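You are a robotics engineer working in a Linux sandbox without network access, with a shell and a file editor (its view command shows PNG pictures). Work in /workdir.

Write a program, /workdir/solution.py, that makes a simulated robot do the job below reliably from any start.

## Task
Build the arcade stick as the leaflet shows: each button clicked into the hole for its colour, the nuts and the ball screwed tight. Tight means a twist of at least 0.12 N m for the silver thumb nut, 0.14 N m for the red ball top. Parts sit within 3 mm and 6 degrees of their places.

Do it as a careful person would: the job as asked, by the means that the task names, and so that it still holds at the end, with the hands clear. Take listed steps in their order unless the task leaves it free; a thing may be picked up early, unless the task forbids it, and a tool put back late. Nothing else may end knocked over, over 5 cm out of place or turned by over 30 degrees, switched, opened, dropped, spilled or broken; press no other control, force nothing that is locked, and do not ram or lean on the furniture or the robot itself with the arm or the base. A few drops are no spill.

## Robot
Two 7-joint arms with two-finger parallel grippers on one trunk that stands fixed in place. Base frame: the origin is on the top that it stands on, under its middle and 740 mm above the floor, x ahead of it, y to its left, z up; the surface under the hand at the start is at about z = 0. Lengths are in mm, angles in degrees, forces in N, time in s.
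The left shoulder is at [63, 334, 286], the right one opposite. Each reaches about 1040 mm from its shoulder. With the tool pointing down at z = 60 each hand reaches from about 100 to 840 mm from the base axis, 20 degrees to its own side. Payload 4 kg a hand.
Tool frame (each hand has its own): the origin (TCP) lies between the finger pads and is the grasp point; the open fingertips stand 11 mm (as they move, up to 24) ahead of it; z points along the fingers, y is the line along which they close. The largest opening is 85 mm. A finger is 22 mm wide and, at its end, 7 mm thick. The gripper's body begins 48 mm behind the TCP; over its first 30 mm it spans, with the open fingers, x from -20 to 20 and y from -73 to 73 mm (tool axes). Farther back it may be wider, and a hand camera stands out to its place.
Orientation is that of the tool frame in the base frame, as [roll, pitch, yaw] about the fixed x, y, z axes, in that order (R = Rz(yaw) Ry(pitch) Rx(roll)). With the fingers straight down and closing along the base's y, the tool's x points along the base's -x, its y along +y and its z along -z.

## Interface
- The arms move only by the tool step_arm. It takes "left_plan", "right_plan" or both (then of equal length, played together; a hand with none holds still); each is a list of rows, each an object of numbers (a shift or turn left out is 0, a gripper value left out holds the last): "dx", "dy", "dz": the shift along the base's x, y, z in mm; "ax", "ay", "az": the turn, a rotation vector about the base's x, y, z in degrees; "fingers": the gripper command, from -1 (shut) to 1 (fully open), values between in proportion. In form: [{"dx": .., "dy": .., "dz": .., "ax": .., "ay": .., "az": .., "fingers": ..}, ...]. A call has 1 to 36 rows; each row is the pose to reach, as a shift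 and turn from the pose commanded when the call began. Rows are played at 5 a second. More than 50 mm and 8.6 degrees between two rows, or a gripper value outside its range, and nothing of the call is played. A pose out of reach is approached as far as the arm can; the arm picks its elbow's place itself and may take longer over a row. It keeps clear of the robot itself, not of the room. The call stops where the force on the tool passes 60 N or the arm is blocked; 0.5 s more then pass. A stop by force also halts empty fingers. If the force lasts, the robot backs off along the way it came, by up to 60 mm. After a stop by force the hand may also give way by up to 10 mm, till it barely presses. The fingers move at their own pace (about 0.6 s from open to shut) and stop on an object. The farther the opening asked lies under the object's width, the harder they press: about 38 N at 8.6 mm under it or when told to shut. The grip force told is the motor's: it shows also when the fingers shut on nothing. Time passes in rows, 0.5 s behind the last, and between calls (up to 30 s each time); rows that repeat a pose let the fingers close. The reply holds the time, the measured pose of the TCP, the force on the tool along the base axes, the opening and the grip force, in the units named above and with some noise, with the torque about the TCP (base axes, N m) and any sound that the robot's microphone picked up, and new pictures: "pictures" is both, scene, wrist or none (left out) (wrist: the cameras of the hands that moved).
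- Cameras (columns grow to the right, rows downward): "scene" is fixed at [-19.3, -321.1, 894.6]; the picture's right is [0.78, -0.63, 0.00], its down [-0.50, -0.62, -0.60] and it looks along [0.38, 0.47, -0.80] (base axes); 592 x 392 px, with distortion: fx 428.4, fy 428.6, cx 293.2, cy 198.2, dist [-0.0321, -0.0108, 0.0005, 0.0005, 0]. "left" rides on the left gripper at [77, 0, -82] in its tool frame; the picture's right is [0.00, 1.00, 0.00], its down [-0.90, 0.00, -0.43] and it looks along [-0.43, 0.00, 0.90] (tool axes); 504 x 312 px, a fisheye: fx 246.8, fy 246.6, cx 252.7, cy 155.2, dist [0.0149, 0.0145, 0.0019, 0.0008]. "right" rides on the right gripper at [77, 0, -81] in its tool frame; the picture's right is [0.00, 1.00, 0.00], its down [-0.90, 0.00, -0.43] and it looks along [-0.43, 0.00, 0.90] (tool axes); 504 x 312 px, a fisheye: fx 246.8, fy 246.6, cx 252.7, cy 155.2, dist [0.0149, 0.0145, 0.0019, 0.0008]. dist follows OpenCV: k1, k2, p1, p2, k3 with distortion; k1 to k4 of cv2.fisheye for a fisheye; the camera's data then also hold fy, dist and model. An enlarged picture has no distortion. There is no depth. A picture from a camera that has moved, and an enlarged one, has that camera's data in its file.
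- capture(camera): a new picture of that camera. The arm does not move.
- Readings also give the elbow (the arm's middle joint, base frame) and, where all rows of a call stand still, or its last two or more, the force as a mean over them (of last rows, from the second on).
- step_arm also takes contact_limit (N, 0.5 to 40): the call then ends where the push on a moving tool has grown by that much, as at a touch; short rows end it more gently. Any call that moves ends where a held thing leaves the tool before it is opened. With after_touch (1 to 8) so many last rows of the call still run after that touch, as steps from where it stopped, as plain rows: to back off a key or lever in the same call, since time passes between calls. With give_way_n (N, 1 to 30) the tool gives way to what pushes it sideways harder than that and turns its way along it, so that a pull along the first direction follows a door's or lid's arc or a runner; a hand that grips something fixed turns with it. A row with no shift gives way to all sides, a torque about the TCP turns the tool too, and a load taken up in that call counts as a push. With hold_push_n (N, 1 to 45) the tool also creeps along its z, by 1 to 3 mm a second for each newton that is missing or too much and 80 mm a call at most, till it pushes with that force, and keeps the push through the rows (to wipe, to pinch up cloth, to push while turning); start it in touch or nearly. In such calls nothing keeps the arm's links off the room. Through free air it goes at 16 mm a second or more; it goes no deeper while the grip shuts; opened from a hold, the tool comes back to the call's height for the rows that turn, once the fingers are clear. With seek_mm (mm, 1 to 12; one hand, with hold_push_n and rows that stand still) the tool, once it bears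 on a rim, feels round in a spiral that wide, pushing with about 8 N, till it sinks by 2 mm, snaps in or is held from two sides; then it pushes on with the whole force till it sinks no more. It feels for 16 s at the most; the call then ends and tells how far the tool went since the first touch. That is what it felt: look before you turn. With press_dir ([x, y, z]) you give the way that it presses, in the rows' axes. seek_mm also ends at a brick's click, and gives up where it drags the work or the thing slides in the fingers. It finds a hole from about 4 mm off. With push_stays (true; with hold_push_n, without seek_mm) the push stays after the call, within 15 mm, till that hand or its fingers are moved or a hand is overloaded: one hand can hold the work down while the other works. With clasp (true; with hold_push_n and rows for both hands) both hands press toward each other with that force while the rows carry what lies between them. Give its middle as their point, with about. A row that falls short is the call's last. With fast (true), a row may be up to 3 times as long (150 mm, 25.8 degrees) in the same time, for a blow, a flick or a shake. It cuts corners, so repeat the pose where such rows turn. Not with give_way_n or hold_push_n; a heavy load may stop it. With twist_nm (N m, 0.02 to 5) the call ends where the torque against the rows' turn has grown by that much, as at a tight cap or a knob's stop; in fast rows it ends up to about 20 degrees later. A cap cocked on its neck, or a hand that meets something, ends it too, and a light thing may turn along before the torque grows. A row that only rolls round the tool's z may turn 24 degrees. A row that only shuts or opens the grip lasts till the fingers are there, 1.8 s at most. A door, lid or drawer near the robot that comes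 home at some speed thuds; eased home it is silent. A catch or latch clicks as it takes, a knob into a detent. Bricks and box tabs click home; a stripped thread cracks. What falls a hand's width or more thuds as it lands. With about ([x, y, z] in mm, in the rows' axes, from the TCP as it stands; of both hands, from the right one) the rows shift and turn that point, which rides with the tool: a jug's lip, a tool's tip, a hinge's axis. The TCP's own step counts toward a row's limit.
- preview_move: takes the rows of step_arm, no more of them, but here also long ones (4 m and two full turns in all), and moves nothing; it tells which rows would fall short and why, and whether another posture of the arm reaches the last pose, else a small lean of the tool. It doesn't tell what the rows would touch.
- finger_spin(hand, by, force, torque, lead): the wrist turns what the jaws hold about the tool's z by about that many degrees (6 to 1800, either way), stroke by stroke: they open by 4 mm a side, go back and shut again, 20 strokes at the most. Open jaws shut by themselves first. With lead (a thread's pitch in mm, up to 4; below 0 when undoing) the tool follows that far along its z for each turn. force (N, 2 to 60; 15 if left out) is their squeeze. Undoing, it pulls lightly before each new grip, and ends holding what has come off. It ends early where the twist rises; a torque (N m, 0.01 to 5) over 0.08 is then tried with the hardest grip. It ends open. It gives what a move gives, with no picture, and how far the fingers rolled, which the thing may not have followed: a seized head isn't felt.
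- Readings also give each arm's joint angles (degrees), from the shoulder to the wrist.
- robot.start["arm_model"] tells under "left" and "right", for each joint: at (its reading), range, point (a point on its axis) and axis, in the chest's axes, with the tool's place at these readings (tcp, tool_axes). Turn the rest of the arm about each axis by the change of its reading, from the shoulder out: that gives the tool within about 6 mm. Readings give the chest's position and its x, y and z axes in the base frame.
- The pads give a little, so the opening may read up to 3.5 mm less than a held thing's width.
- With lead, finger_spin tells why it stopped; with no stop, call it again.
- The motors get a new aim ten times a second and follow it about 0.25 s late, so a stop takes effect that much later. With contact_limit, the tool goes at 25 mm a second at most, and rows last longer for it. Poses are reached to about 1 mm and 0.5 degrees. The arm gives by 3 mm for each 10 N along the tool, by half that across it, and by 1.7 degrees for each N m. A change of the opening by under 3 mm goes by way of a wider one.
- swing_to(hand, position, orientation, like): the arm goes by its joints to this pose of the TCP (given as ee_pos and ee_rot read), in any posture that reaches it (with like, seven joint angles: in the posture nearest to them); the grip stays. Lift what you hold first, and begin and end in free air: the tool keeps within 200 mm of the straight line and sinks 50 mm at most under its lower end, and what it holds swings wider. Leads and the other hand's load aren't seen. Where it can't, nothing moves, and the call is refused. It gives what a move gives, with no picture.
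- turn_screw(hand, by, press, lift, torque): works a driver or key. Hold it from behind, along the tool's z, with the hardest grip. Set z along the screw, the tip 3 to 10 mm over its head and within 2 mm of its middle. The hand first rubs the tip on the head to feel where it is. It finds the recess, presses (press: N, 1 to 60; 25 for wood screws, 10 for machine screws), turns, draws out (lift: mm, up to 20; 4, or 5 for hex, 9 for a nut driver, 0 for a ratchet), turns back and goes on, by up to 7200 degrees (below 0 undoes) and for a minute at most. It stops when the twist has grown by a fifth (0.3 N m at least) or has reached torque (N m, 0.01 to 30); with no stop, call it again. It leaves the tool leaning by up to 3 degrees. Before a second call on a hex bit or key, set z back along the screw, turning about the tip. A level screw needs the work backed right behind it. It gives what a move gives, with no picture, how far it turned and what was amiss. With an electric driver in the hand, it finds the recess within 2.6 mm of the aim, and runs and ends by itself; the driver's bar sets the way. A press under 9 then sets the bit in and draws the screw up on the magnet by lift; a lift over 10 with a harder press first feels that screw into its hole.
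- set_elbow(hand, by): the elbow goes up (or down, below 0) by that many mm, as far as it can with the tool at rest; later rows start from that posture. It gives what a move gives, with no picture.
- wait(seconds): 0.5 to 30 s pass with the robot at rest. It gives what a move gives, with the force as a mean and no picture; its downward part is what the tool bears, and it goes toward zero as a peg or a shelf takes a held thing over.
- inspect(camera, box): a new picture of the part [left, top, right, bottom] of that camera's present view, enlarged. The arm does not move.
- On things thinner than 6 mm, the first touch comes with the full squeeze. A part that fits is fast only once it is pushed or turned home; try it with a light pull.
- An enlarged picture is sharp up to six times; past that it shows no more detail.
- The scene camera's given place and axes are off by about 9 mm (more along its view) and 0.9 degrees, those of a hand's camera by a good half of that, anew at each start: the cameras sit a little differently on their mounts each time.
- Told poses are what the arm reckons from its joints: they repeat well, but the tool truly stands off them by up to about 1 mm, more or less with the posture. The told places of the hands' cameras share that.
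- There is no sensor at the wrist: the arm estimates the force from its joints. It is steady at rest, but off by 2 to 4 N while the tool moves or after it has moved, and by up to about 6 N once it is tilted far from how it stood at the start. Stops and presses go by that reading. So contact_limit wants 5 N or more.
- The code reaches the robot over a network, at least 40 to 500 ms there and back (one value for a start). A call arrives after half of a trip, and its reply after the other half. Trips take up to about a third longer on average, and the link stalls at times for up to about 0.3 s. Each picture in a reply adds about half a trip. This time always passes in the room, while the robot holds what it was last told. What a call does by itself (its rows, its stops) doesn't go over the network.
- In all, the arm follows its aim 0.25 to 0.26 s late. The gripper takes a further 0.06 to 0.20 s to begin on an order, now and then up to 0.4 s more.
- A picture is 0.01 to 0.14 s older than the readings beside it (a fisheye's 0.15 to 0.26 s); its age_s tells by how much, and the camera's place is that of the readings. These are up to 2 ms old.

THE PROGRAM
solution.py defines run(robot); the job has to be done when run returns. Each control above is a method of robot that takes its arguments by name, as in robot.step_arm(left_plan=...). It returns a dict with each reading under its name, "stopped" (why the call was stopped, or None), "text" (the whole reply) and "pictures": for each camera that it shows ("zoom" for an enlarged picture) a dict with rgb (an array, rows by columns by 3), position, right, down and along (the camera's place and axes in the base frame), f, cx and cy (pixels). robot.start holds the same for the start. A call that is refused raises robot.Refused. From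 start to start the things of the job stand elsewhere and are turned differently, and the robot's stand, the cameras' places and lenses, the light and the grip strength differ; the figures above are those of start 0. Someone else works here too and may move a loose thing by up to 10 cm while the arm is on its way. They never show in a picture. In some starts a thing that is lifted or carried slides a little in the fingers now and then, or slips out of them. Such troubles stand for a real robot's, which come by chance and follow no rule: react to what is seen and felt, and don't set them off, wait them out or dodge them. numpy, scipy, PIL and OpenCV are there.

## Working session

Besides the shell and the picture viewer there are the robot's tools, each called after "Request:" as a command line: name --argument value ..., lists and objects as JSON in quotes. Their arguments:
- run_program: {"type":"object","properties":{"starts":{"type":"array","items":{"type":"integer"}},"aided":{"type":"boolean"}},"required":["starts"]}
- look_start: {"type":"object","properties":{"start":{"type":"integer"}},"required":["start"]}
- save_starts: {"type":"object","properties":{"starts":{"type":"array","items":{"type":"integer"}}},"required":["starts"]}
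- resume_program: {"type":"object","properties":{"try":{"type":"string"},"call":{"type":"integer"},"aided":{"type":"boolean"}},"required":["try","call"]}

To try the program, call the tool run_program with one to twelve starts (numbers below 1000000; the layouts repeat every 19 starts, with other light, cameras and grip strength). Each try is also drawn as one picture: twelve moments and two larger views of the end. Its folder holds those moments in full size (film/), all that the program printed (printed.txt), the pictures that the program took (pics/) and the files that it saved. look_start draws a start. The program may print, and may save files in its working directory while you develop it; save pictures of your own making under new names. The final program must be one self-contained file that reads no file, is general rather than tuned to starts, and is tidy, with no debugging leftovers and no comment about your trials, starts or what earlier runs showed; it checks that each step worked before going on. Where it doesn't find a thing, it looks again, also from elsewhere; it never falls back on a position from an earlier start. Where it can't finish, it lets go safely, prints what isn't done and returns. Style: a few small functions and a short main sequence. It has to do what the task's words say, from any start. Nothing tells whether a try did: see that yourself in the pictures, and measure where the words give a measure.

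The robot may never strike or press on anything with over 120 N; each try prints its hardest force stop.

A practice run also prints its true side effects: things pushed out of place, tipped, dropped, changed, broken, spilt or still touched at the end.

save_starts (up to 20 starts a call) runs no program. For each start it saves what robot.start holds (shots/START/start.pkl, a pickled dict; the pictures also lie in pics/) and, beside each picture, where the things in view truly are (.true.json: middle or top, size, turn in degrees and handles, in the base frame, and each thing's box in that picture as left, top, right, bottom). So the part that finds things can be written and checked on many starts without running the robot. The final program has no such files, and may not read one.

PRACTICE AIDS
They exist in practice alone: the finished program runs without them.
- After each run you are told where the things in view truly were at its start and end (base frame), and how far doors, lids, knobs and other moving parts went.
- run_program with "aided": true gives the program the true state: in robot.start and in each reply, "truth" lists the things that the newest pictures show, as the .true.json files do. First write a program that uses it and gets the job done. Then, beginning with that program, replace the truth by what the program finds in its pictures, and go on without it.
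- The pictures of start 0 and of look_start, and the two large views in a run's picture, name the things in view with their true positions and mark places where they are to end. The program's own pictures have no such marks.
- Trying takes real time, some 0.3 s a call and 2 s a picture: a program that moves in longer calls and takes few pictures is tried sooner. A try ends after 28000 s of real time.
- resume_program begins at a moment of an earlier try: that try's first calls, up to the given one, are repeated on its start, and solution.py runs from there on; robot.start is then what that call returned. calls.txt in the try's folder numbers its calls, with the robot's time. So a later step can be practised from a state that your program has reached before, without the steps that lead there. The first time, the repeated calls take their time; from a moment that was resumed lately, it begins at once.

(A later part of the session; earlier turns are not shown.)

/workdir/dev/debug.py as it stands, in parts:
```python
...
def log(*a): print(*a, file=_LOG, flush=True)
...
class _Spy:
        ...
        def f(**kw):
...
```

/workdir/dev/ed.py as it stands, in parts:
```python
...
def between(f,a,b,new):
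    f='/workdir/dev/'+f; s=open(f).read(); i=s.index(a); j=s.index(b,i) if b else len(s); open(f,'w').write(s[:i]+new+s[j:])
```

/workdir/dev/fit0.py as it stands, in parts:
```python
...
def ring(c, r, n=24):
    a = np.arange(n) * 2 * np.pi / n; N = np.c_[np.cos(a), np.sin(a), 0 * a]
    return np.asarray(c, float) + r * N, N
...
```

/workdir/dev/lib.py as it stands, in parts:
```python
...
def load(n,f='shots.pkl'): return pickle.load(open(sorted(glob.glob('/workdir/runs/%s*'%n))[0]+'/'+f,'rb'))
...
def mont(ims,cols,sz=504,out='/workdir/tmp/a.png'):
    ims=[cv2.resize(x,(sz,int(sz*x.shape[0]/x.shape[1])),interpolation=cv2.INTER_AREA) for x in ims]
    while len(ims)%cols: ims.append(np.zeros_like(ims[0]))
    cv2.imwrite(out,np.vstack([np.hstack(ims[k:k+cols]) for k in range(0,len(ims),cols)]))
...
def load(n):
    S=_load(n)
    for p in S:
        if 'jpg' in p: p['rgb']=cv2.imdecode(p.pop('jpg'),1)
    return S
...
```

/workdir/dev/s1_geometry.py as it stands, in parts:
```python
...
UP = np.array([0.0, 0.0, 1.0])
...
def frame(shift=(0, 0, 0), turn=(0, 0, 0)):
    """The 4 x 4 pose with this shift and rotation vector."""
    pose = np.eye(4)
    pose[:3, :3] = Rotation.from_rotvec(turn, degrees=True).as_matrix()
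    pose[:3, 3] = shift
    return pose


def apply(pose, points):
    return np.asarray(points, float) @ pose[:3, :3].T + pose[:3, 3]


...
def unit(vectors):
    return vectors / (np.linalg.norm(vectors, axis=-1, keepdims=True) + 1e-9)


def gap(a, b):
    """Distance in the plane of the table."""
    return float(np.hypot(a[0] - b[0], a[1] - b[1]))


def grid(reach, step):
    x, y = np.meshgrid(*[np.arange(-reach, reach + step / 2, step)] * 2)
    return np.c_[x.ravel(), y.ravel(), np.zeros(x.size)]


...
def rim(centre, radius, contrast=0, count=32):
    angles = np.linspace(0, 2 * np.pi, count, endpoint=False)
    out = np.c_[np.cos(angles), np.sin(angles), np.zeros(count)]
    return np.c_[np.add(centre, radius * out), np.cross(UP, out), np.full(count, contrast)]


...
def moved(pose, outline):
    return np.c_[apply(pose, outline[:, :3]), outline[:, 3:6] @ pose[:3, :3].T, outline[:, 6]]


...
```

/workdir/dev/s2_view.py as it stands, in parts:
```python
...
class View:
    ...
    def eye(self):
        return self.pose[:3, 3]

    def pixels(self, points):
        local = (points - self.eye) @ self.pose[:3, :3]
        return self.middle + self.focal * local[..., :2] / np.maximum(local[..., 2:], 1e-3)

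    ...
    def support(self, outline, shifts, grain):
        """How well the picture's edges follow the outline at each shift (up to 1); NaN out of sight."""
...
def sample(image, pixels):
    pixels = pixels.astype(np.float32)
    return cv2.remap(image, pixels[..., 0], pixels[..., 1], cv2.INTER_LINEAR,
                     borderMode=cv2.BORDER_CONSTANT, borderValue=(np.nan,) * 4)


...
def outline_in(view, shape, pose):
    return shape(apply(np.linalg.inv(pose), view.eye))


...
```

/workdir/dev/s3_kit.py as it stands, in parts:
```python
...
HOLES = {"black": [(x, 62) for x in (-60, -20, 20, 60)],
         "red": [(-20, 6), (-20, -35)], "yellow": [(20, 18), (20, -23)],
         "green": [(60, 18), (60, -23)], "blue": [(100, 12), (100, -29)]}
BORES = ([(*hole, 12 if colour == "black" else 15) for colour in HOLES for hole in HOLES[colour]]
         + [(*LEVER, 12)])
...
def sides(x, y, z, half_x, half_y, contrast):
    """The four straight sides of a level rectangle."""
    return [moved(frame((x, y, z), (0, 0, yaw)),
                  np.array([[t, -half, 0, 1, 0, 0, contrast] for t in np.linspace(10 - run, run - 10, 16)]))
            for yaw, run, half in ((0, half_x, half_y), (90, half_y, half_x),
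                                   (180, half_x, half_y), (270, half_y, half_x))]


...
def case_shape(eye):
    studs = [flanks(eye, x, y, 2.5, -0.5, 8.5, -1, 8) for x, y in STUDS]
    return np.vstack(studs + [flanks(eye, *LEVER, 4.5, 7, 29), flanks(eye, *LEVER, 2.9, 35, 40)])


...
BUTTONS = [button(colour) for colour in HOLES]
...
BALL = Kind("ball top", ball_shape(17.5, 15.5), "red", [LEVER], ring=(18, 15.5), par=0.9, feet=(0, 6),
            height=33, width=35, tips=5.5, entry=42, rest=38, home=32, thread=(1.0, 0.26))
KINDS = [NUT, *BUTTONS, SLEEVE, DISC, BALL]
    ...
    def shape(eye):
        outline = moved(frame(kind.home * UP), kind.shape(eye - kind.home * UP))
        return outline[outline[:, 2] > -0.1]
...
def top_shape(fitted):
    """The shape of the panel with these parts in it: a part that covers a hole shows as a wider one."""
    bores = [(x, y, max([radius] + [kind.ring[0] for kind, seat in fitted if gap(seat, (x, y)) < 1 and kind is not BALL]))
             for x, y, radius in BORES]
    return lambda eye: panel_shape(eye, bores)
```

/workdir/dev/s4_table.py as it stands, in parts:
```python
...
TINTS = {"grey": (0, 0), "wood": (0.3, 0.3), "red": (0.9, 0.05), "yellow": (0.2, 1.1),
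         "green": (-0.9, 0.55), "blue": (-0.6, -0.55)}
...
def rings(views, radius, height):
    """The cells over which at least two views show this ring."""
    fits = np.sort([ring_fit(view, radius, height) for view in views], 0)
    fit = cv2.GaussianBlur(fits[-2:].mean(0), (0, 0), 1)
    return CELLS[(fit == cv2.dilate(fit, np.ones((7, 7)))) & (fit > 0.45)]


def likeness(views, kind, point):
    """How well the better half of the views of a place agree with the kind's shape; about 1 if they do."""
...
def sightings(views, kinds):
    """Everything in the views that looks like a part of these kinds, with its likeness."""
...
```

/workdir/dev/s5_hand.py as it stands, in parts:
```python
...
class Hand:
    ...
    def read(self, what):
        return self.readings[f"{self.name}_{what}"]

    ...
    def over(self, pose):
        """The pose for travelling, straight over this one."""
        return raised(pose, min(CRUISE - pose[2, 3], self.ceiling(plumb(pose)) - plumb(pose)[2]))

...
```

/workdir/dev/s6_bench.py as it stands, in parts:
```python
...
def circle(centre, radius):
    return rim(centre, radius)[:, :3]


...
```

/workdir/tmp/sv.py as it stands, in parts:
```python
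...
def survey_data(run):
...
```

```bash
cd /workdir; cat dev/s8_parts.py; cat dev/lib.py; cat tmp/sv.py tmp/t11.py tmp/t12.py dev/ed.py
```

```text
# ---------------------------------------------------------------- the loose parts

WRISTS = range(-165, 166, 15)
Grip = namedtuple("Grip", "kind foot lean")     # the foot's place in the tool's frame, and the tool's lean


def usual_grip(kind, lean, room=TALL):
    """The grip for a part with this much room under its foot."""
    tips = tool_pose((max(kind.tips, 0.5 - room) + lean / 8) * UP, 0, lean)
    return Grip(kind, apply(np.linalg.inv(tips), (0, 0, 0)) + tip_reach(kind.width) * UP, lean)


def holding(grip, foot, heading):
    """The tool's pose when the part's foot is at this point."""
    return tool_pose(foot, heading, grip.lean) @ frame(-grip.foot)


def hands_for(bench, kind, point):
    return [hand for hand in bench.hands if hand.reaches(point + (kind.tips + 23) * UP)]


def headings(bench, hand, grip, foot):
    """The cost and the heading of clearly different ways to hold a part at a place, the freest first."""
    clash, options, distinct = bench.clash(), [], []
    on_panel = foot[2] > 20
    points = hull(grip.kind.width + (6 if on_panel else 14))
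    for wrist in WRISTS:
        heading = heading_of(hand.stance(foot, wrist))
        pose = holding(grip, foot, heading)
        if hand.attains(pose):
            sight = on_panel * gap((pose @ CAMERA_IN_TOOL)[:3, 3], bench.case[:3, 3])
            options.append((clash(apply(pose, points)) + 0.2 * sight + 0.1 * abs(wrist - hand.wrist(hand.pose)), heading))
    for cost, heading in sorted(options):
        if all(abs(wrap(heading - taken)) > 25 for _, taken in distinct):
            distinct.append((cost, heading))
    return distinct


def choose_grip(bench, hand, kind, places, attempt):
    """An upright or a leaning grip, whichever is freer at these places; the other one after two failures."""
    def cost(grip):
        return 6 * grip.lean + sum(min(headings(bench, hand, grip, foot), default=(1e6,))[0] for foot in places)

    return sorted((usual_grip(kind, lean, places[0][2]) for lean in (0, 12)), key=cost)[attempt % 4 == 2]


def approach(bench, hand, grip, foot, attempt=0):
    """Travels to over a place with the freest turn of the wrist, and returns the heading."""
    for _, heading in headings(bench, hand, grip, foot)[attempt % 2:][:6]:
        try:
            bench.travel(hand, hand.over(holding(grip, foot, heading)))
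        except NoWay:
            continue
        if hand.can_move(holding(grip, foot, heading)):
            return heading
    raise Setback(f"the {hand.name} hand finds no way down")


def look_around(bench, hand, point):
    """Searches the surroundings of a place for the parts that are missed."""
    wrist = np.clip(hand.wrist(hand.pose), -165, 165)
    bench.take_stock([bench.view_from(hand, point * (1, 1, 0) + 80 * towards(angle) + 290 * UP, wrist, point, 170)
                      for angle in (180, 60, -60)])


def find_level(bench, hand, part):
    """Tells from two sides whether a part stands on the table or on the holder."""
    kind, point = part
    views = bench.views_round(hand, point + kind.height / 2 * UP, [(0, 150, -60), (0, 150, 60)], 50)
    point, score = pinpoint(views, kind, [(*point[:2], foot) for foot in kind.feet])
    if score < 0.65:
        raise Setback(f"the {kind.name} is not where it was")
    return Part(kind, point)


def confirm(bench, hand, part):
    """Takes a close look at a part, and returns its exact place."""
    seen = identify(hand.look(part.point + part.kind.height / 2 * UP, 36), part)
    if seen is None:
        raise Setback(f"the {part.kind.name} is not where it was")
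    if seen.kind is not part.kind:
        bench.loose = [other for other in bench.loose if other.kind is not seen.kind] + [seen]
        raise Setback(f"what looked like a {part.kind.name} is a {seen.kind.name}")
    return seen.point


def pick(bench, hand, part, bound_for, attempt):
    """Lifts a part off the table, with a grip that also suits the places it is bound for."""
    kind = part.kind
    bench.forget(part)
    bench.last_seen = part.point
    if len(kind.feet) > 1:
        part = find_level(bench, hand, part)
    grip = choose_grip(bench, hand, kind, [part.point, *bound_for], attempt)
    heading = approach(bench, hand, grip, part.point, attempt)
    over_top = kind.height - kind.tips
    hand.descend(raised(holding(grip, part.point, heading), max(over_top + 20, 48 - kind.tips)), opening=kind.width + 14)
    point = confirm(bench, hand, part)
    hand.descend(raised(holding(grip, point, heading), over_top + 6))
    hand.descend(holding(grip, point, heading), step=4)
    grip = grip._replace(foot=apply(np.linalg.inv(hand.pose), point) * (1, 0, 1))
    hand.grip(0)
    if abs(hand.opening - kind.width + 0.5) > 3:
        hand.release(kind.width + 14)
        raise Setback(f"the fingers did not close on a {kind.name}")
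    corners = np.vstack([circle(point + z * UP, kind.ring[0])[::4] for z in (0, kind.height)])
    hand.load, hand.grasp = apply(np.linalg.inv(hand.pose), corners), grip
    hand.rise()


def check_load(hand):
    """Looks at the part in the fingers, and notes where it has slid to."""
    kind = hand.grasp.kind
    if abs(hand.opening - kind.width + 0.5) > 3:
        raise Setback(f"the {kind.name} has shifted in the fingers")
    held = frame(apply(hand.pose, hand.grasp.foot), heading_of(hand.pose) * UP)
    view = hand.look(held[:3, 3] + kind.height / 2 * UP, 32, at_load=True)
    pose, quality = align([view], kind.shape, held, (0, 1), (3, 2, 1, 0.6))
    if quality > 0.5 and gap(pose[:3, 3], held[:3, 3]) > 1.5:
        hand.grasp = hand.grasp._replace(foot=apply(np.linalg.inv(hand.pose), pose[:3, 3]))


def lower(hand, goal, kind):
    """Lowers the held part into its seat, feeling for the way if it meets a rim. Returns whether it is in."""
    hand.descend(raised(goal, kind.entry - kind.rest + 8))
    hand.move(raised(goal, -2), step=2.5, contact_limit=7)
    for _ in range(2):
        if hand.point[2] > goal[2, 3] + 2.5:
            hand.press(10, seek_mm=4)
    return hand.point[2] < goal[2, 3] + 2.5


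def insert(bench, hand, seat):
    """Puts the held part into a seat, and lets go of it."""
    kind = hand.grasp.kind
    for retry in range(3):
        foot = apply(bench.case, seat + kind.rest * UP)
        heading = approach(bench, hand, hand.grasp, foot, retry)
        bench.last_seen = foot
        check_load(hand)
        check_panel(bench, hand)
        if lower(hand, holding(hand.grasp, apply(bench.case, seat + kind.rest * UP), heading), kind):
            hand.release(kind.width + 6)
            bench.last_seen = None
            return
        hand.rise()
    raise Setback(f"the {kind.name} does not go in")


def click(bench, hand, part):
    """Presses a button, which stands in its hole under the hand, home with the shut fingertips."""
    goal = hand.aim.copy()
    goal[:3, 3] = apply(bench.case, part.point + (part.kind.home + part.kind.height) * UP) - tip_reach(0) * goal[:3, 2]
    hand.move(raised(goal, 15), step=8)
    hand.grip(0)
    hand.move(raised(goal, -3), step=2.5, contact_limit=10)
    hand.press(18)
    if abs(hand.point[2] - goal[2, 3]) > 3:
        raise Setback(f"the {part.kind.name} does not go home")


def is_seated(bench, hand, part):
    """Whether a look from where the hand is shows a part in its seat, home or not."""
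    kind, pose = part.kind, bench.case @ frame(part.point)
    view = hand.look(apply(pose, max(kind.home, 0) * UP), 40)
    shifts = np.vstack([grid(1.5, 0.5) + height * UP for height in np.arange(0, kind.rest - kind.home + 1)])
    return search_near([view], fitted_shape(kind), pose, shifts, 0.8)[1] > 0.7 * kind.par


def put_down(bench, hand, takers):
    """Stands the held part on a free spot that these hands reach."""
    grip, clash = hand.grasp, bench.clash()
    room = np.vstack([circle((0, 0, z), radius) for radius, z in ((1, 3), (20, 3), (40, 3), (65, 40), (100, 100))])
    spots = [spot for spot in grid(300, 15) + (300, 80, 0) if all(taker.reaches(spot + 40 * UP) for taker in takers)]
    spot = min(spots, key=lambda spot: clash(spot + room) + 0.2 * gap(spot, hand.point))
    heading = approach(bench, hand, grip, spot)
    hand.descend(raised(holding(grip, spot, heading), 18))
    hand.move(raised(holding(grip, spot, heading), -3), step=2, contact_limit=6)
    hand.release(grip.kind.width + 14)
    hand.rise(OPEN)
    bench.loose.append(Part(grip.kind, spot))
    bench.last_seen = None


def fetch(bench, kind, foot, attempt):
    """Gets a part of this kind into a hand that reaches the place, and returns that hand."""
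    if bench.last_seen is not None:
        point, bench.last_seen = bench.last_seen, None
        look_around(bench, next(hand for hand in bench.hands if not hand.parked), point)
    if not any(part.kind is kind for part in bench.loose):
        bench.take_stock(survey(bench, attempt + 1))
    takers = hands_for(bench, kind, foot)
    options = [(hand, part) for part in bench.loose if part.kind is kind for hand in hands_for(bench, kind, part.point)]
    if not options:
        raise Setback(f"no {kind.name} is to be seen within reach")
    hand, part = min(options, key=lambda pair: (pair[0] not in takers, pair[0].parked,
                                                len(hands_for(bench, kind, pair[1].point))))
    if hand not in takers:
        pick(bench, hand, part, [], attempt)
        put_down(bench, hand, bench.hands)
        hand, part = takers[0], bench.loose[-1]
    pick(bench, hand, part, [foot], attempt)
    return hand


def visit(bench, hand, part, attempt):
    """Takes an empty hand to over a seat. Returns the grip and the heading for working there."""
    foot = apply(bench.case, part.point + part.kind.rest * UP)
    grip = choose_grip(bench, hand, part.kind, [foot], attempt)
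    heading = approach(bench, hand, grip, foot, attempt)
    check_panel(bench, hand)
    return grip, heading


def fit(bench, part, attempt):
    """Fills a seat. After a setback it first looks whether the part has got there all the same."""
    kind, foot = part.kind, apply(bench.case, part.point + part.kind.rest * UP)
    hand = min(hands_for(bench, kind, foot), key=lambda hand: hand.parked, default=None)
    if hand is None:
        raise Unfinished(f"the seat of a {kind.name} is out of reach")
    if not (bench.tried is part and visit(bench, hand, part, 0) and is_seated(bench, hand, part)):
        hand = fetch(bench, kind, foot, attempt)
        bench.tried = part
        insert(bench, hand, part.point)
    if kind in BUTTONS:
        click(bench, hand, part)
    hand.rise(OPEN)
    if not is_seated(bench, hand, part):
        bench.last_seen = foot
        raise Setback(f"the {kind.name} is not in its place")
    bench.fitted.append(part)
    bench.last_seen = None


def tighten(bench, part, attempt):
    """Screws a part down until it is tight, in short strokes where the camera has no room to go round.

    The farther arm does it, as its elbow swings inwards.
    """
    kind, (lead, torque) = part.kind, part.kind.thread
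    foot = apply(bench.case, part.point)
    hand = max(hands_for(bench, kind, foot), key=lambda hand: gap(hand.shoulder, foot))
    grip, heading = visit(bench, hand, part, attempt)
    foot = apply(bench.case, part.point + (kind.home + 1.5) * UP)
    roomy = not grip.lean and bench.clash()(circle(holding(grip, foot, heading)[:3, 3] + 66 * UP, 105)) < 30
    start = holding(grip, foot, heading) @ frame(turn=(0, 0, 0 if roomy else -30))
    hand.descend(raised(start, kind.height + 10), opening=kind.width + 10)
    hand.descend(start, step=4)
    stroke, stopped = 720 if roomy else 60, None
    for _ in range(3600 // stroke):
        stopped = hand.call("finger_spin", hand=hand.name, by=stroke, force=15, torque=torque, lead=lead)["stopped"]
        if stopped:
            break
        hand.move(holding(grip, foot, heading_of(hand.pose)) if roomy else start)
    hand.rise(OPEN)
    if "rose to the torque" not in (stopped or ""):
        raise Setback(f"the {kind.name} did not come tight")
    if not is_seated(bench, hand, part):
        raise Setback(f"the {kind.name} is not in its place")
import glob, pickle, sys
for f in sorted(glob.glob('/workdir/dev/s[0-9]_*.py')): exec(compile(open(f).read(), f, 'exec'))
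np.set_printoptions(suppress=True,linewidth=200,precision=2)
def load(n,f='shots.pkl'): return pickle.load(open(sorted(glob.glob('/workdir/runs/%s*'%n))[0]+'/'+f,'rb'))
def draw(view,shape,pose,im=None,col=(0,255,255)):
    im=np.ascontiguousarray(view.rgb[:,:,::-1]) if im is None else im
    for u,v in view.pixels(moved(pose,outline_in(view,shape,pose))[:,:3]):
        if 0<=u<im.shape[1] and 0<=v<im.shape[0]: im[int(round(min(v,im.shape[0]-1))),int(round(min(u,im.shape[1]-1)))]=col
    return im
def mont(ims,cols,sz=504,out='/workdir/tmp/a.png'):
    ims=[cv2.resize(x,(sz,int(sz*x.shape[0]/x.shape[1])),interpolation=cv2.INTER_AREA) for x in ims]
    while len(ims)%cols: ims.append(np.zeros_like(ims[0]))
    cv2.imwrite(out,np.vstack([np.hstack(ims[k:k+cols]) for k in range(0,len(ims),cols)]))
def xy(p): return np.r_[p[:3,3],turn_of(p)]
_load=load
def load(n):
    S=_load(n)
    for p in S:
        if 'jpg' in p: p['rgb']=cv2.imdecode(p.pop('jpg'),1)
    return S
def cam(m=None,w=None): return SimpleNamespace(mount=np.eye(4) if m is None else m,white=np.ones(3,np.float32) if w is None else w)
def V(p,c=None):
    v=View(p,c or cam(p['mount'],p.get('white')),p['blanks'] if 'blanks' in p else [apply(p['tool'],f) for f in finger_corners(p['opening'])]); v.rgb=p['rgb']; v.tool=p['tool']; return v
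import json,time
def truth(k):
    T=[]
    for f in glob.glob(f'/workdir/shots/{k%19}/pics/*.true.json'):
        for t in json.load(open(f))['things']:
            if not any(t['name']==u['name'] and t['centre']==u['centre'] for u in T): T.append(t)
    return T
exec(open('/workdir/dev/lib.py').read())
import re
def survey_data(run):
    S=load(run); L=open(glob.glob('/workdir/runs/%s*'%run)[0]+'/log.txt').read(); CK=_load(run,'ck.pkl'); c=CK[min(CK)]
    C={'left':cam(*c['cams'][0][:2]),'right':cam(*c['cams'][1][:2])}
    vs=[V(p,C[p['hand']]) for p in S[:12]]
    m=np.array(re.findall(r'fit_mount calibrate<mount_panel \[(.*?)\]',L)[0].split(),float); rails=frame(m[:3],m[3:])
    T=[]
    for p in S[:12]:
        for t in p['truth']:
            if not any(t['name']==u['name'] and gap(t['centre'],u['centre'])<3 for u in T): T.append(t)
    return vs,c['case'],rails,T
exec(open('/workdir/dev/lib.py').read())
KN={k.name:k for k in KINDS}
def checks(run):
    S=load(run); CK=_load(run,'ck.pkl'); out=[]
    for i,p in enumerate(S):
        if p['tag'].startswith('check_panel<') and any(n<p['call'] for n in CK):
            c=CK[max(n for n in CK if n<p['call'])]
            out.append((i,p,c['case'],[Part(KN[n],q) for n,q in c['fitted']]))
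    return out
if __name__=='__main__':
    ims=[]
    for run,idx in (('021_start41',(9,10,11)),('021_start39',(11,13,14))):
        C=checks(run)
        for j in idx:
            i,p,case,fitted=C[j]; v=V(p); sh=top_shape(fitted); pose,q=align([v],sh,case,FLAT,(3,2,1,1)); print(i,len(fitted),q,xy(np.linalg.inv(case)@pose))
            im=np.ascontiguousarray(v.rgb[:,:,::-1]); o=moved(pose,outline_in(v,sh,pose)); f,n,cl,seen=v.edges(o,1); u=v.pixels(o[:,:3]); e=np.abs(((u-f)*n).sum(1))
            for a,c,s,d in zip(u,cl,seen,e):
                if s: cv2.circle(im,(int(a[0]),int(a[1])),1,(0,255,0) if c and d<1.2 else (255,0,255),-1)
            ims.append(im)
    mont(ims,3,500)
__name__='x'; exec(open('/workdir/tmp/t11.py').read())
def edge(n,hx=125,hy=85): return np.vstack([moved(frame((0,0,0),(0,0,yaw)),np.array([[t,-half,0,1,0,0,-1] for t in np.linspace(10-run,run-10,int(run/n))])) for yaw,run,half in ((0,hx,hy),(90,hy,hx),(180,hx,hy),(270,hy,hx))])
R={}
for s in (38,39,41,44,46):
    C=checks('021_start%d'%s)
    for i,p,case,fitted in C:
        v=V(p); c=[t for t in p['truth'] if 'panel' in t['name']]
        if not c: continue
        t=top_shape(fitted); empty=[b for b in BORES if all(gap(b,f.point)>1 for f in fitted)]
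        for name,sh in (('rims',t),('edges',lambda e:edge(2)),('both',lambda e:np.vstack([t(e),edge(2)])),('holes+edges',lambda e:np.vstack([panel_shape(e,empty),edge(2)]) if empty else edge(2))):
            pose,q=align([v],sh,case,FLAT,(3,2,1,1)); R.setdefault(name,[]).append((s,len(fitted),q,*(pose[:2,3]-c[0]['centre'][:2]),turn_of(pose)[2]))
for name,r in R.items():
    r=np.array(r); print(name)
    for s in (38,39,41,44,46):
        a=r[r[:,0]==s]; print('  ',s,'q min %.2f mean %.2f'%(a[:,2].min(),a[:,2].mean()),'mean',a[:,3:5].mean(0),'sd',a[:,3:].std(0))
def sub(f,a,b,cnt=1):
    f='/workdir/dev/'+f; s=open(f).read(); assert s.count(a)>=1 and (cnt==0 or s.count(a)==cnt),(f,a,s.count(a)); open(f,'w').write(s.replace(a,b))
def between(f,a,b,new):
    f='/workdir/dev/'+f; s=open(f).read(); i=s.index(a); j=s.index(b,i) if b else len(s); open(f,'w').write(s[:i]+new+s[j:])
```

```bash
cd /workdir; cp -r dev dev_bak3; python3 - <<'E'
exec(open('dev/ed.py').read())
between('s3_kit.py','def sides(','def case_shape(','''def sides(x, y, z, half_x, half_y, contrast, count=16):
    """The four straight sides of a level rectangle."""
    return [moved(frame((x, y, z), (0, 0, yaw)),
                  np.array([[t, -half, 0, 1, 0, 0, contrast] for t in np.linspace(10 - run, run - 10, count)]))
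            for yaw, run, half in ((0, half_x, half_y), (90, half_y, half_x),
                                   (180, half_x, half_y), (270, half_y, half_x))]


def near_rims(eye, bores):
    """The rims of the holes on the eye's side, where their walls do not show."""
    rims = [rim((x, y, 0), radius - 0.1, 1) for x, y, radius in bores]
    return [ring[np.cross(ring[:, 3:6], UP)[:, :2] @ unit(eye[:2] - bore[:2]) > -0.1] for ring, bore in zip(rims, bores)]


def panel_shape(eye):
    return np.vstack(near_rims(eye, BORES))


''')
between('s3_kit.py','def top_shape(',None,'''def top_shape(fitted):
    """The shape of the seated panel with these parts in it: its edges, and the holes that are still open."""
    holes = [bore for bore in BORES if all(gap(bore, part.point) > 1 for part in fitted)]
    return lambda eye: np.vstack(sides(0, 0, 0, 125, 85, -1, 50) + near_rims(eye, holes))
''')
E
cat > tmp/t13.py <<'E'
exec(open('/workdir/tmp/sv.py').read())
for s in (38,39,40,41,44,45,46,48,51):
    vs,case,rails,T=survey_data('021_start%d'%s)
    t=time.time(); found=sightings(vs,KINDS)
    print('start',s,'%.1fs'%(time.time()-t))
    on=lambda pose,p:(np.abs(apply(np.linalg.inv(pose),p)[:2])<(130,90)).all()
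    for sc,p in found:
        if on(case,p.point): continue
        tn=[t['name'] for t in T if gap(t['centre'],p.point)<8]
        print('   %.2f %-14s %s %s %s'%(sc,p.kind.name,np.round(p.point),tn,'RAILS' if on(rails,p.point) else ''))
    break
print([ (t['name'],np.round(t['centre'])) for t in T])
E
python3 tmp/t13.py
```

```text
start 38 12.9s
   1.05 dust disc      [464. -70.  14.] ['dust disc'] 
   1.03 black button   [466. 126.   0.] [] 
   1.02 thumb nut      [437.  65.   0.] ['silver thumb nut'] 
   1.02 black button   [305. 342.   0.] [] RAILS
   1.02 blue button    [112.  78.   0.] ['blue arcade button'] 
   1.02 black button   [240.  -6.   0.] [] 
   1.01 black button   [346. 395.   0.] [] RAILS
   1.01 green button   [ 364. -100.    0.] ['green arcade button'] 
   1.00 yellow button  [ 520. -184.    0.] ['yellow arcade button'] 
   1.00 green button   [410.   0.   0.] ['green arcade button'] 
   1.00 black button   [384. 395.   0.] [] RAILS
   1.00 blue button    [281. -36.   0.] ['blue arcade button'] 
   0.99 ball top       [ 464. -122.    6.] [] 
   0.99 red button     [342. -24.   0.] ['red arcade button'] 
   0.99 black button   [154. -94.   0.] ['yellow arcade button'] 
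   0.99 thumb nut      [419. 137.   0.] ['silver thumb nut'] 
   0.98 thumb nut      [444. 256.   0.] ['silver thumb nut'] 
   0.96 dust disc      [468. -73.   0.] ['dust disc'] 
   0.96 black button   [346. 354.   0.] [] RAILS
   0.96 sleeve         [246. -98.   0.] ['lever sleeve'] 
   0.96 ball top       [342. -22.   6.] ['red arcade button'] 
   0.95 black button   [414. 196.   0.] [] 
   0.94 thumb nut      [488. 394.   0.] ['silver thumb nut'] 
   0.93 black button   [221. -20.   0.] [] 
   0.93 ball top       [ 464. -121.    0.] [] 
   0.93 black button   [305. 383.   0.] [] RAILS
   0.92 ball top       [342. -20.   0.] ['red arcade button'] 
   0.91 black button   [110. 204.   0.] [] 
   0.89 red button     [ 461. -122.    0.] [] 
   0.86 sleeve         [246. -98.   6.] ['lever sleeve'] 
   0.84 red button     [106. -22.   0.] ['red arcade button'] 
   0.83 black button   [306. 438.   0.] [] RAILS
   0.82 black button   [268. 438.   0.] [] RAILS
   0.81 red button     [130.  -8.   0.] [] 
   0.81 yellow button  [180. -78.   0.] [] 
   0.80 black button   [248. 370.   0.] [] RAILS
   0.80 black button   [346. 437.   0.] [] RAILS
[('arcade stick case', array([272., 144.,  47.])), ('button panel', array([327., 384.,  16.])), ('lever sleeve', array([247., -98.,  21.])), ('dust disc', array([464., -70.,  15.])), ('silver thumb nut', array([489., 394.,   7.])), ('silver thumb nut', array([445., 256.,   7.])), ('silver thumb nut', array([420., 138.,   7.])), ('silver thumb nut', array([439.,  65.,   7.])), ('red arcade button', array([344., -23.,  17.])), ('red arcade button', array([106., -22.,  17.])), ('yellow arcade button', array([159., -95.,  17.])), ('yellow arcade button', array([ 521., -184.,   17.])), ('green arcade button', array([412.,   2.,  17.])), ('green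 arcade button', array([366., -99.,  17.])), ('blue arcade button', array([281., -35.,  17.])), ('blue arcade button', array([112.,  79.,  17.]))]
```

```bash
cd /workdir; cat > tmp/t14.py <<'E'
exec(open('/workdir/tmp/sv.py').read())
KN={k.name:k for k in KINDS}
def crops(vs,kind,point,sz=130):
    out=[]
    for v in vs:
        c=v.pixels(np.array(point)+kind.height/2*UP); 
        if not (10<c[0]<v.rgb.shape[1]-10 and 10<c[1]<v.rgb.shape[0]-10): continue
        if ((np.array(point)-v.eye)@v.pose[:3,2])<0: continue
        r=40*v.focal/np.linalg.norm(point-v.eye); k=sz/(2*r)
        M=np.array([[k,0,sz/2-k*c[0]],[0,k,sz/2-k*c[1]]])
        im=cv2.warpAffine(np.ascontiguousarray(v.rgb[:,:,::-1]),M,(sz,sz),flags=cv2.INTER_CUBIC)
        pose=frame(point); o=moved(pose,outline_in(v,kind.shape,pose))
        for u in v.pixels(o[:,:3])@M[:,:2].T+M[:,2]:
            if 0<=u[0]<sz and 0<=u[1]<sz: im[int(u[1]),int(u[0])]=(0,255,255)
        sc=v.support(o,grid(2,1),1)
        cv2.putText(im,'%.2f'%(np.max(sc)/kind.par),(2,12),0,0.4,(255,255,255))
        out.append(im)
    return out
def sheet(vs,items,n=9):
    rows=[]
    for k,p in items:
        c=crops(vs,KN[k],np.array(p,float))[:n]; c+= [np.zeros((130,130,3),np.uint8)]*(n-len(c)); rows.append(np.hstack(c))
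    cv2.imwrite('/workdir/tmp/a.png',np.vstack(rows))
if __name__=='__main__':
    vs,case,rails,T=survey_data('021_start38')
    sheet(vs,[('black button',(240,-6,0)),('black button',(221,-20,0)),('black button',(154,-94,0)),('yellow button',(159,-95,0)),('yellow button',(180,-78,0)),('red button',(106,-22,0)),('black button',(110,204,0))])
E
python3 tmp/t14.py
```

```text
(no output)
```

View /workdir/tmp/a.png

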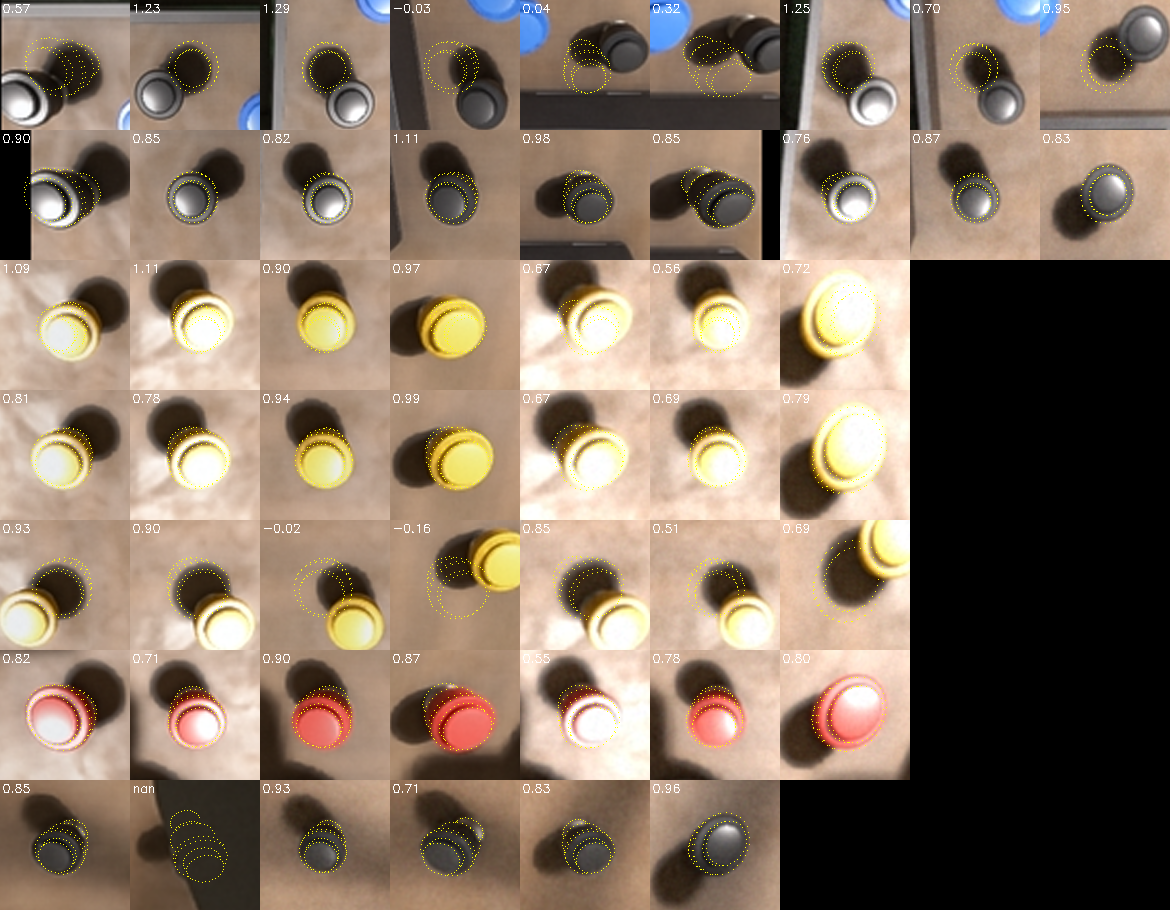

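```bash
cd /workdir; ls runs; du -sh runs; df -h . | tail -1; free -g; nproc; for d in runs/0{15,16,17,18,19,20,21}*; do [ -f $d/log.txt ] && echo $d $(grep -c 'shot.*survey' $d/log.txt) $(ls $d | tr '\n' ' '); done
```

```text
002_start1
003_start0
004_start0
005_start0
006_start0
007_start10
007_start3
007_start9
008_start0
009_start0
010_start0
011_start0
012_start0
013_start0
014_start19
014_start20
014_start21
014_start22
014_start23
014_start24
014_start25
014_start26
014_start27
014_start28
014_start29
014_start30
015_start0
016_start19
016_start20
016_start29
017_start19
017_start20
017_start24
017_start29
018_start19
019_start19
020_start19
021_start38
021_start39
021_start40
021_start41
021_start42
021_start44
021_start45
021_start46
021_start47
021_start48
021_start51
021_start53
1.7G	runs
/dev/vda        252G  3.1G   79G   4% /
               total        used        free      shared  buff/cache   available
Mem:               3           0           3           0           0           3
Swap:              0           0           0
2
runs/015_start0 0 calls.txt film film.png log.txt pics printed.txt shots.pkl solution.py
runs/016_start19 40 calls.txt film film.png log.txt pics printed.txt shots.pkl solution.py
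runs/016_start20 40 calls.txt film film.png log.txt pics printed.txt shots.pkl solution.py
runs/016_start29 40 calls.txt film film.png log.txt pics printed.txt shots.pkl solution.py
runs/017_start19 10 calls.txt film film.png log.txt pics printed.txt relief.npy shots.pkl solution.py
runs/017_start20 50 calls.txt film film.png log.txt pics printed.txt relief.npy shots.pkl solution.py
runs/017_start24 10 calls.txt film film.png log.txt pics printed.txt relief.npy shots.pkl solution.py
runs/017_start29 10 calls.txt film film.png log.txt pics printed.txt relief.npy shots.pkl solution.py
runs/018_start19 0 calls.txt film film.png log.txt pics printed.txt shots.pkl solution.py
runs/019_start19 0 calls.txt film film.png log.txt pics printed.txt shots.pkl solution.py
runs/020_start19 0 calls.txt film film.png log.txt pics printed.txt shots.pkl solution.py
runs/021_start38 48 calls.txt ck.pkl film film.png log.txt pics printed.txt relief.npy shots.pkl solution.py
runs/021_start39 12 calls.txt ck.pkl film film.png log.txt pics printed.txt relief.npy shots.pkl solution.py
runs/021_start40 12 calls.txt ck.pkl film film.png log.txt pics printed.txt relief.npy shots.pkl solution.py
runs/021_start41 24 calls.txt ck.pkl film film.png log.txt pics printed.txt relief.npy shots.pkl solution.py
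runs/021_start42 12 calls.txt film film.png log.txt pics printed.txt relief.npy solution.py
runs/021_start44 12 calls.txt ck.pkl film film.png log.txt pics printed.txt relief.npy shots.pkl solution.py
runs/021_start45 12 calls.txt ck.pkl film film.png log.txt pics printed.txt relief.npy shots.pkl solution.py
runs/021_start46 36 calls.txt ck.pkl film film.png log.txt pics printed.txt relief.npy shots.pkl solution.py
runs/021_start47 12 calls.txt film film.png log.txt pics printed.txt relief.npy solution.py
runs/021_start48 12 calls.txt ck.pkl film film.png log.txt pics printed.txt relief.npy shots.pkl solution.py
runs/021_start51 12 calls.txt ck.pkl film film.png log.txt pics printed.txt relief.npy shots.pkl solution.py
runs/021_start53 12 calls.txt film film.png log.txt pics printed.txt relief.npy solution.py
```

```bash
cd /workdir; cat > tmp/t15.py <<'E'
exec(open('/workdir/tmp/sv.py').read())
KN={k.name:k for k in KINDS}
def tn(name):
    for a,b in (('nut','thumb nut'),('sleeve','sleeve'),('disc','dust disc'),('ball','ball top')):
        if a in name: return b
    for c in HOLES:
        if name.startswith(c) and 'button' in name: return c+' button'
on=lambda pose,p:(np.abs(apply(np.linalg.inv(pose),p)[:2])<(130,90)).all()
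def cands(vs,case,rails):
    places={}; out=[]
    for kind in KINDS:
        for foot in kind.feet:
            ring=kind.ring[0],kind.ring[1]+foot
            if ring not in places: places[ring]=[p for p in rings(vs,*ring) if not on(case,p) and not on(rails,p)]
            out+=[(kind.name,p+foot*UP) for p in places[ring]]
    return out
if __name__=='__main__':
  D={}
  for s in (38,39,40,41,44,45,46,48,51):
    vs,case,rails,T=survey_data('021_start%d'%s)
    TT=[(tn(t['name']),np.array(t['centre'])) for t in T if tn(t['name'])]
    print(s,len(TT),sorted(set(k.name for k in KINDS)-set(n for n,_ in TT)),'min gap %.0f'%min(gap(a[1],b[1]) for a,b in permutations(TT,2)))
    found=[(sc,p) for sc,p in sightings(vs,[BUTTONS[0],BALL]) if not on(case,p.point) and not on(rails,p.point) and all(gap(p.point,c)>32 for _,c in TT)]
    print('   ',[(p.kind.name[:3],round(float(sc),2),*np.round(p.point).astype(int).tolist()) for sc,p in found])
    c=cands(vs,case,rails); print('   ',len(c),'missing',[(n,np.round(q)) for n,q in TT if not any(m==n and gap(p,q)<5 for m,p in c)])
E
python3 tmp/t15.py
```

```text
38 14 ['ball top', 'black button'] min gap 64
    [('bla', 1.03, 466, 126, 0), ('bla', 1.02, 240, -6, 0), ('bal', 0.99, 464, -122, 6), ('bla', 0.95, 414, 196, 0), ('bla', 0.93, 221, -20, 0), ('bal', 0.93, 464, -121, 0), ('bla', 0.91, 110, 204, 0)]
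    635 missing []
39 14 ['ball top', 'black button'] min gap 44
    [('bla', 1.0, 149, 90, 0), ('bal', 0.99, 424, -85, 0), ('bal', 0.96, 424, -86, 6), ('bla', 0.95, 452, 77, 0), ('bla', 0.95, 444, -8, 0), ('bla', 0.93, 449, 216, 0)]
    619 missing []
40 14 ['ball top', 'black button'] min gap 51
    [('bla', 1.03, 432, 52, 0), ('bla', 1.02, 413, 178, 0), ('bla', 1.01, 425, 120, 0), ('bal', 1.0, 434, -100, 0), ('bla', 0.98, 340, -122, 0), ('bal', 0.96, 432, -100, 6)]
    630 missing []
41 14 ['ball top', 'black button'] min gap 58
    [('bla', 1.02, 458, 95, 0), ('bla', 1.01, 154, 107, 0), ('bla', 0.99, 506, 152, 0), ('bal', 0.97, 510, -103, 6), ('bal', 0.93, 512, -102, 0), ('bla', 0.92, 179, 188, 0)]
    575 missing []
44 14 ['ball top', 'black button'] min gap 48
    [('bla', 1.1, 398, -26, 0), ('bla', 1.02, 440, 137, 0), ('bla', 0.99, 464, 233, 0), ('bla', 0.99, 126, 94, 0), ('bal', 0.96, 420, -160, 0), ('bal', 0.91, 420, -160, 6)]
    631 missing []
45 14 ['ball top', 'black button'] min gap 59
    [('bla', 1.08, 408, -6, 0), ('bla', 1.07, 408, 74, 0), ('bla', 1.01, 278, 200, 0), ('bla', 1.0, 341, 168, 0), ('bal', 1.0, 400, -139, 0), ('bal', 0.95, 398, -139, 6)]
    677 missing []
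46 14 ['ball top', 'black button'] min gap 49
    [('bal', 0.99, 406, -110, 0), ('bla', 0.99, 479, 96, 0), ('bla', 0.95, 442, 12, 0), ('bal', 0.95, 404, -112, 6), ('bla', 0.91, 179, 246, 0), ('bla', 0.84, 442, 250, 0)]
    614 missing []
48 14 ['ball top', 'black button'] min gap 46
    [('bal', 1.02, 452, -2, 0), ('bal', 1.01, 450, -4, 6), ('bla', 0.99, 360, 362, 0), ('bla', 0.97, 350, 222, 0), ('bla', 0.94, 77, 170, 0), ('bla', 0.88, 96, 221, 0)]
    736 missing []
51 14 ['ball top', 'black button'] min gap 48
    [('bla', 1.05, 390, 70, 0), ('bla', 1.0, 436, 122, 0), ('bal', 0.97, 461, -62, 6), ('bal', 0.96, 464, -64, 0), ('bla', 0.92, 392, 252, 0), ('bla', 0.9, 396, 305, 0)]
    633 missing []
```

```bash
cd /workdir; cat > tmp/t16.py <<'E'
__name__='x'; exec(open('/workdir/tmp/t15.py').read())
D=[]
for s in (38,39,40,41,44,45,46,48,51):
    vs,case,rails,T=survey_data('021_start%d'%s)
    TT=[(tn(t['name']),np.array(t['centre'])) for t in T if tn(t['name'])]
    for sc,p in sightings(vs,[BUTTONS[0],BALL]):
        if not on(case,p.point) and not on(rails,p.point) and all(gap(p.point,c)>32 or (gap(p.point,c)>15 and n==p.kind.name) for n,c in TT) and gap(p.point,(240,-6))>3: TT.append((p.kind.name,p.point))
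    sm=[cv2.GaussianBlur(v.image,(0,0),0.8) for v in vs]
    for n,p in cands(vs,case,rails):
        kind=KN[n]; pose=frame(p)
        sup=np.array([v.support(moved(pose,outline_in(v,kind.shape,pose)),grid(2,1),1) for v in vs])/kind.par
        if likeness(vs,kind,p)<0.6: continue
        r,h=kind.ring
        spots=np.array([rim(p+h*UP,sh*r)[:,:3] for sh in (0.3,0.55,0.8,0.95)])
        px=np.array([sample(im,v.pixels(spots)) for v,im in zip(vs,sm)])
        near=min(TT,key=lambda t:gap(t[1],p))
        D.append(dict(s=s,n=n,p=p,sup=sup,px=px,white=np.array([v.camera.white for v in vs]),near=near[0],d=gap(near[1],p),id=tuple(near[1][:2])))
    print(s,len(TT),len(D),vs[0].camera.white,vs[-1].camera.white)
pickle.dump(D,open('/workdir/tmp/cands.pkl','wb'))
E
python3 tmp/t16.py; cat > tmp/t17.py <<'E'
exec(open('/workdir/dev/lib.py').read())
import matplotlib; matplotlib.use('Agg'); import matplotlib.pyplot as plt
E
python3 tmp/t17.py
```

```text
38 19 174 [0.93 0.89 0.85] [0.96 0.93 0.9 ]
39 19 366 [0.87 0.84 0.81] [0.87 0.87 0.84]
40 19 567 [0.94 0.88 0.83] [0.9  0.9  0.88]
41 19 744 [0.89 0.85 0.82] [0.88 0.9  0.9 ]
44 19 927 [0.94 0.9  0.88] [0.95 0.95 0.93]
45 19 1105 [0.84 0.83 0.83] [0.84 0.84 0.84]
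46 19 1290 [0.91 0.86 0.81] [0.86 0.84 0.8 ]
48 19 1464 [0.93 0.91 0.88] [0.89 0.87 0.85]
51 19 1647 [0.87 0.86 0.85] [0.84 0.84 0.81]Traceback (most recent call last):
  File "/workdir/tmp/t17.py", line 2, in <module>
    import matplotlib; matplotlib.use('Agg'); import matplotlib.pyplot as plt
    ^^^^^^^^^^^^^^^^^
ModuleNotFoundError: No module named 'matplotlib'
```

```bash
cd /workdir; cat > tmp/t17.py <<'E'
exec(open('/workdir/dev/lib.py').read())
D=pickle.load(open('tmp/cands.pkl','rb'))
# scatter of tints of true parts, coloured by brightness class; panels by kind; last = ghosts' pixels
ims=[]
def plot(name,items):
    im=np.full((300,300,3),255,np.uint8); f=lambda a,b:(int(150+a*90),int(190-b*90))
    cv2.line(im,f(-2,0),f(2,0),(200,200,200)); cv2.line(im,f(0,-2),f(0,2),(200,200,200))
    for d in items:
        px=d['px'][:,1:3]; w=d['white'][:,None,None]; t=-2*np.diff(np.log(px/w+0.02),axis=3); br=(px/w).max(3); over=px.max(3)>0.97
        for tt,b,o in zip(t.reshape(-1,2)[::3],br.ravel()[::3],over.ravel()[::3]):
            if np.isfinite(b):
                x,y=f(*tt)
                if 0<=x<300 and 0<=y<300: im[y,x]=(255,0,255) if o else (0,0,0) if b<0.35 else (255,0,0) if b<0.5 else (0,160,0)
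    for k,v in TINTS.items(): cv2.circle(im,f(*v),3,(0,0,255),1)
    cv2.putText(im,name,(3,14),0,0.5,(0,0,0)); ims.append(im)
for k in KINDS: plot(k.name,[d for d in D if d['n']==k.name==d['near'] and d['d']<4])
plot('ghost',[d for d in D if d['d']>15 and d['d']<40][::4])
plot('far ghost',[d for d in D if d['d']>40][::4])
mont(ims,4,300)
E
python3 tmp/t17.py
```

```text
(no output)
```

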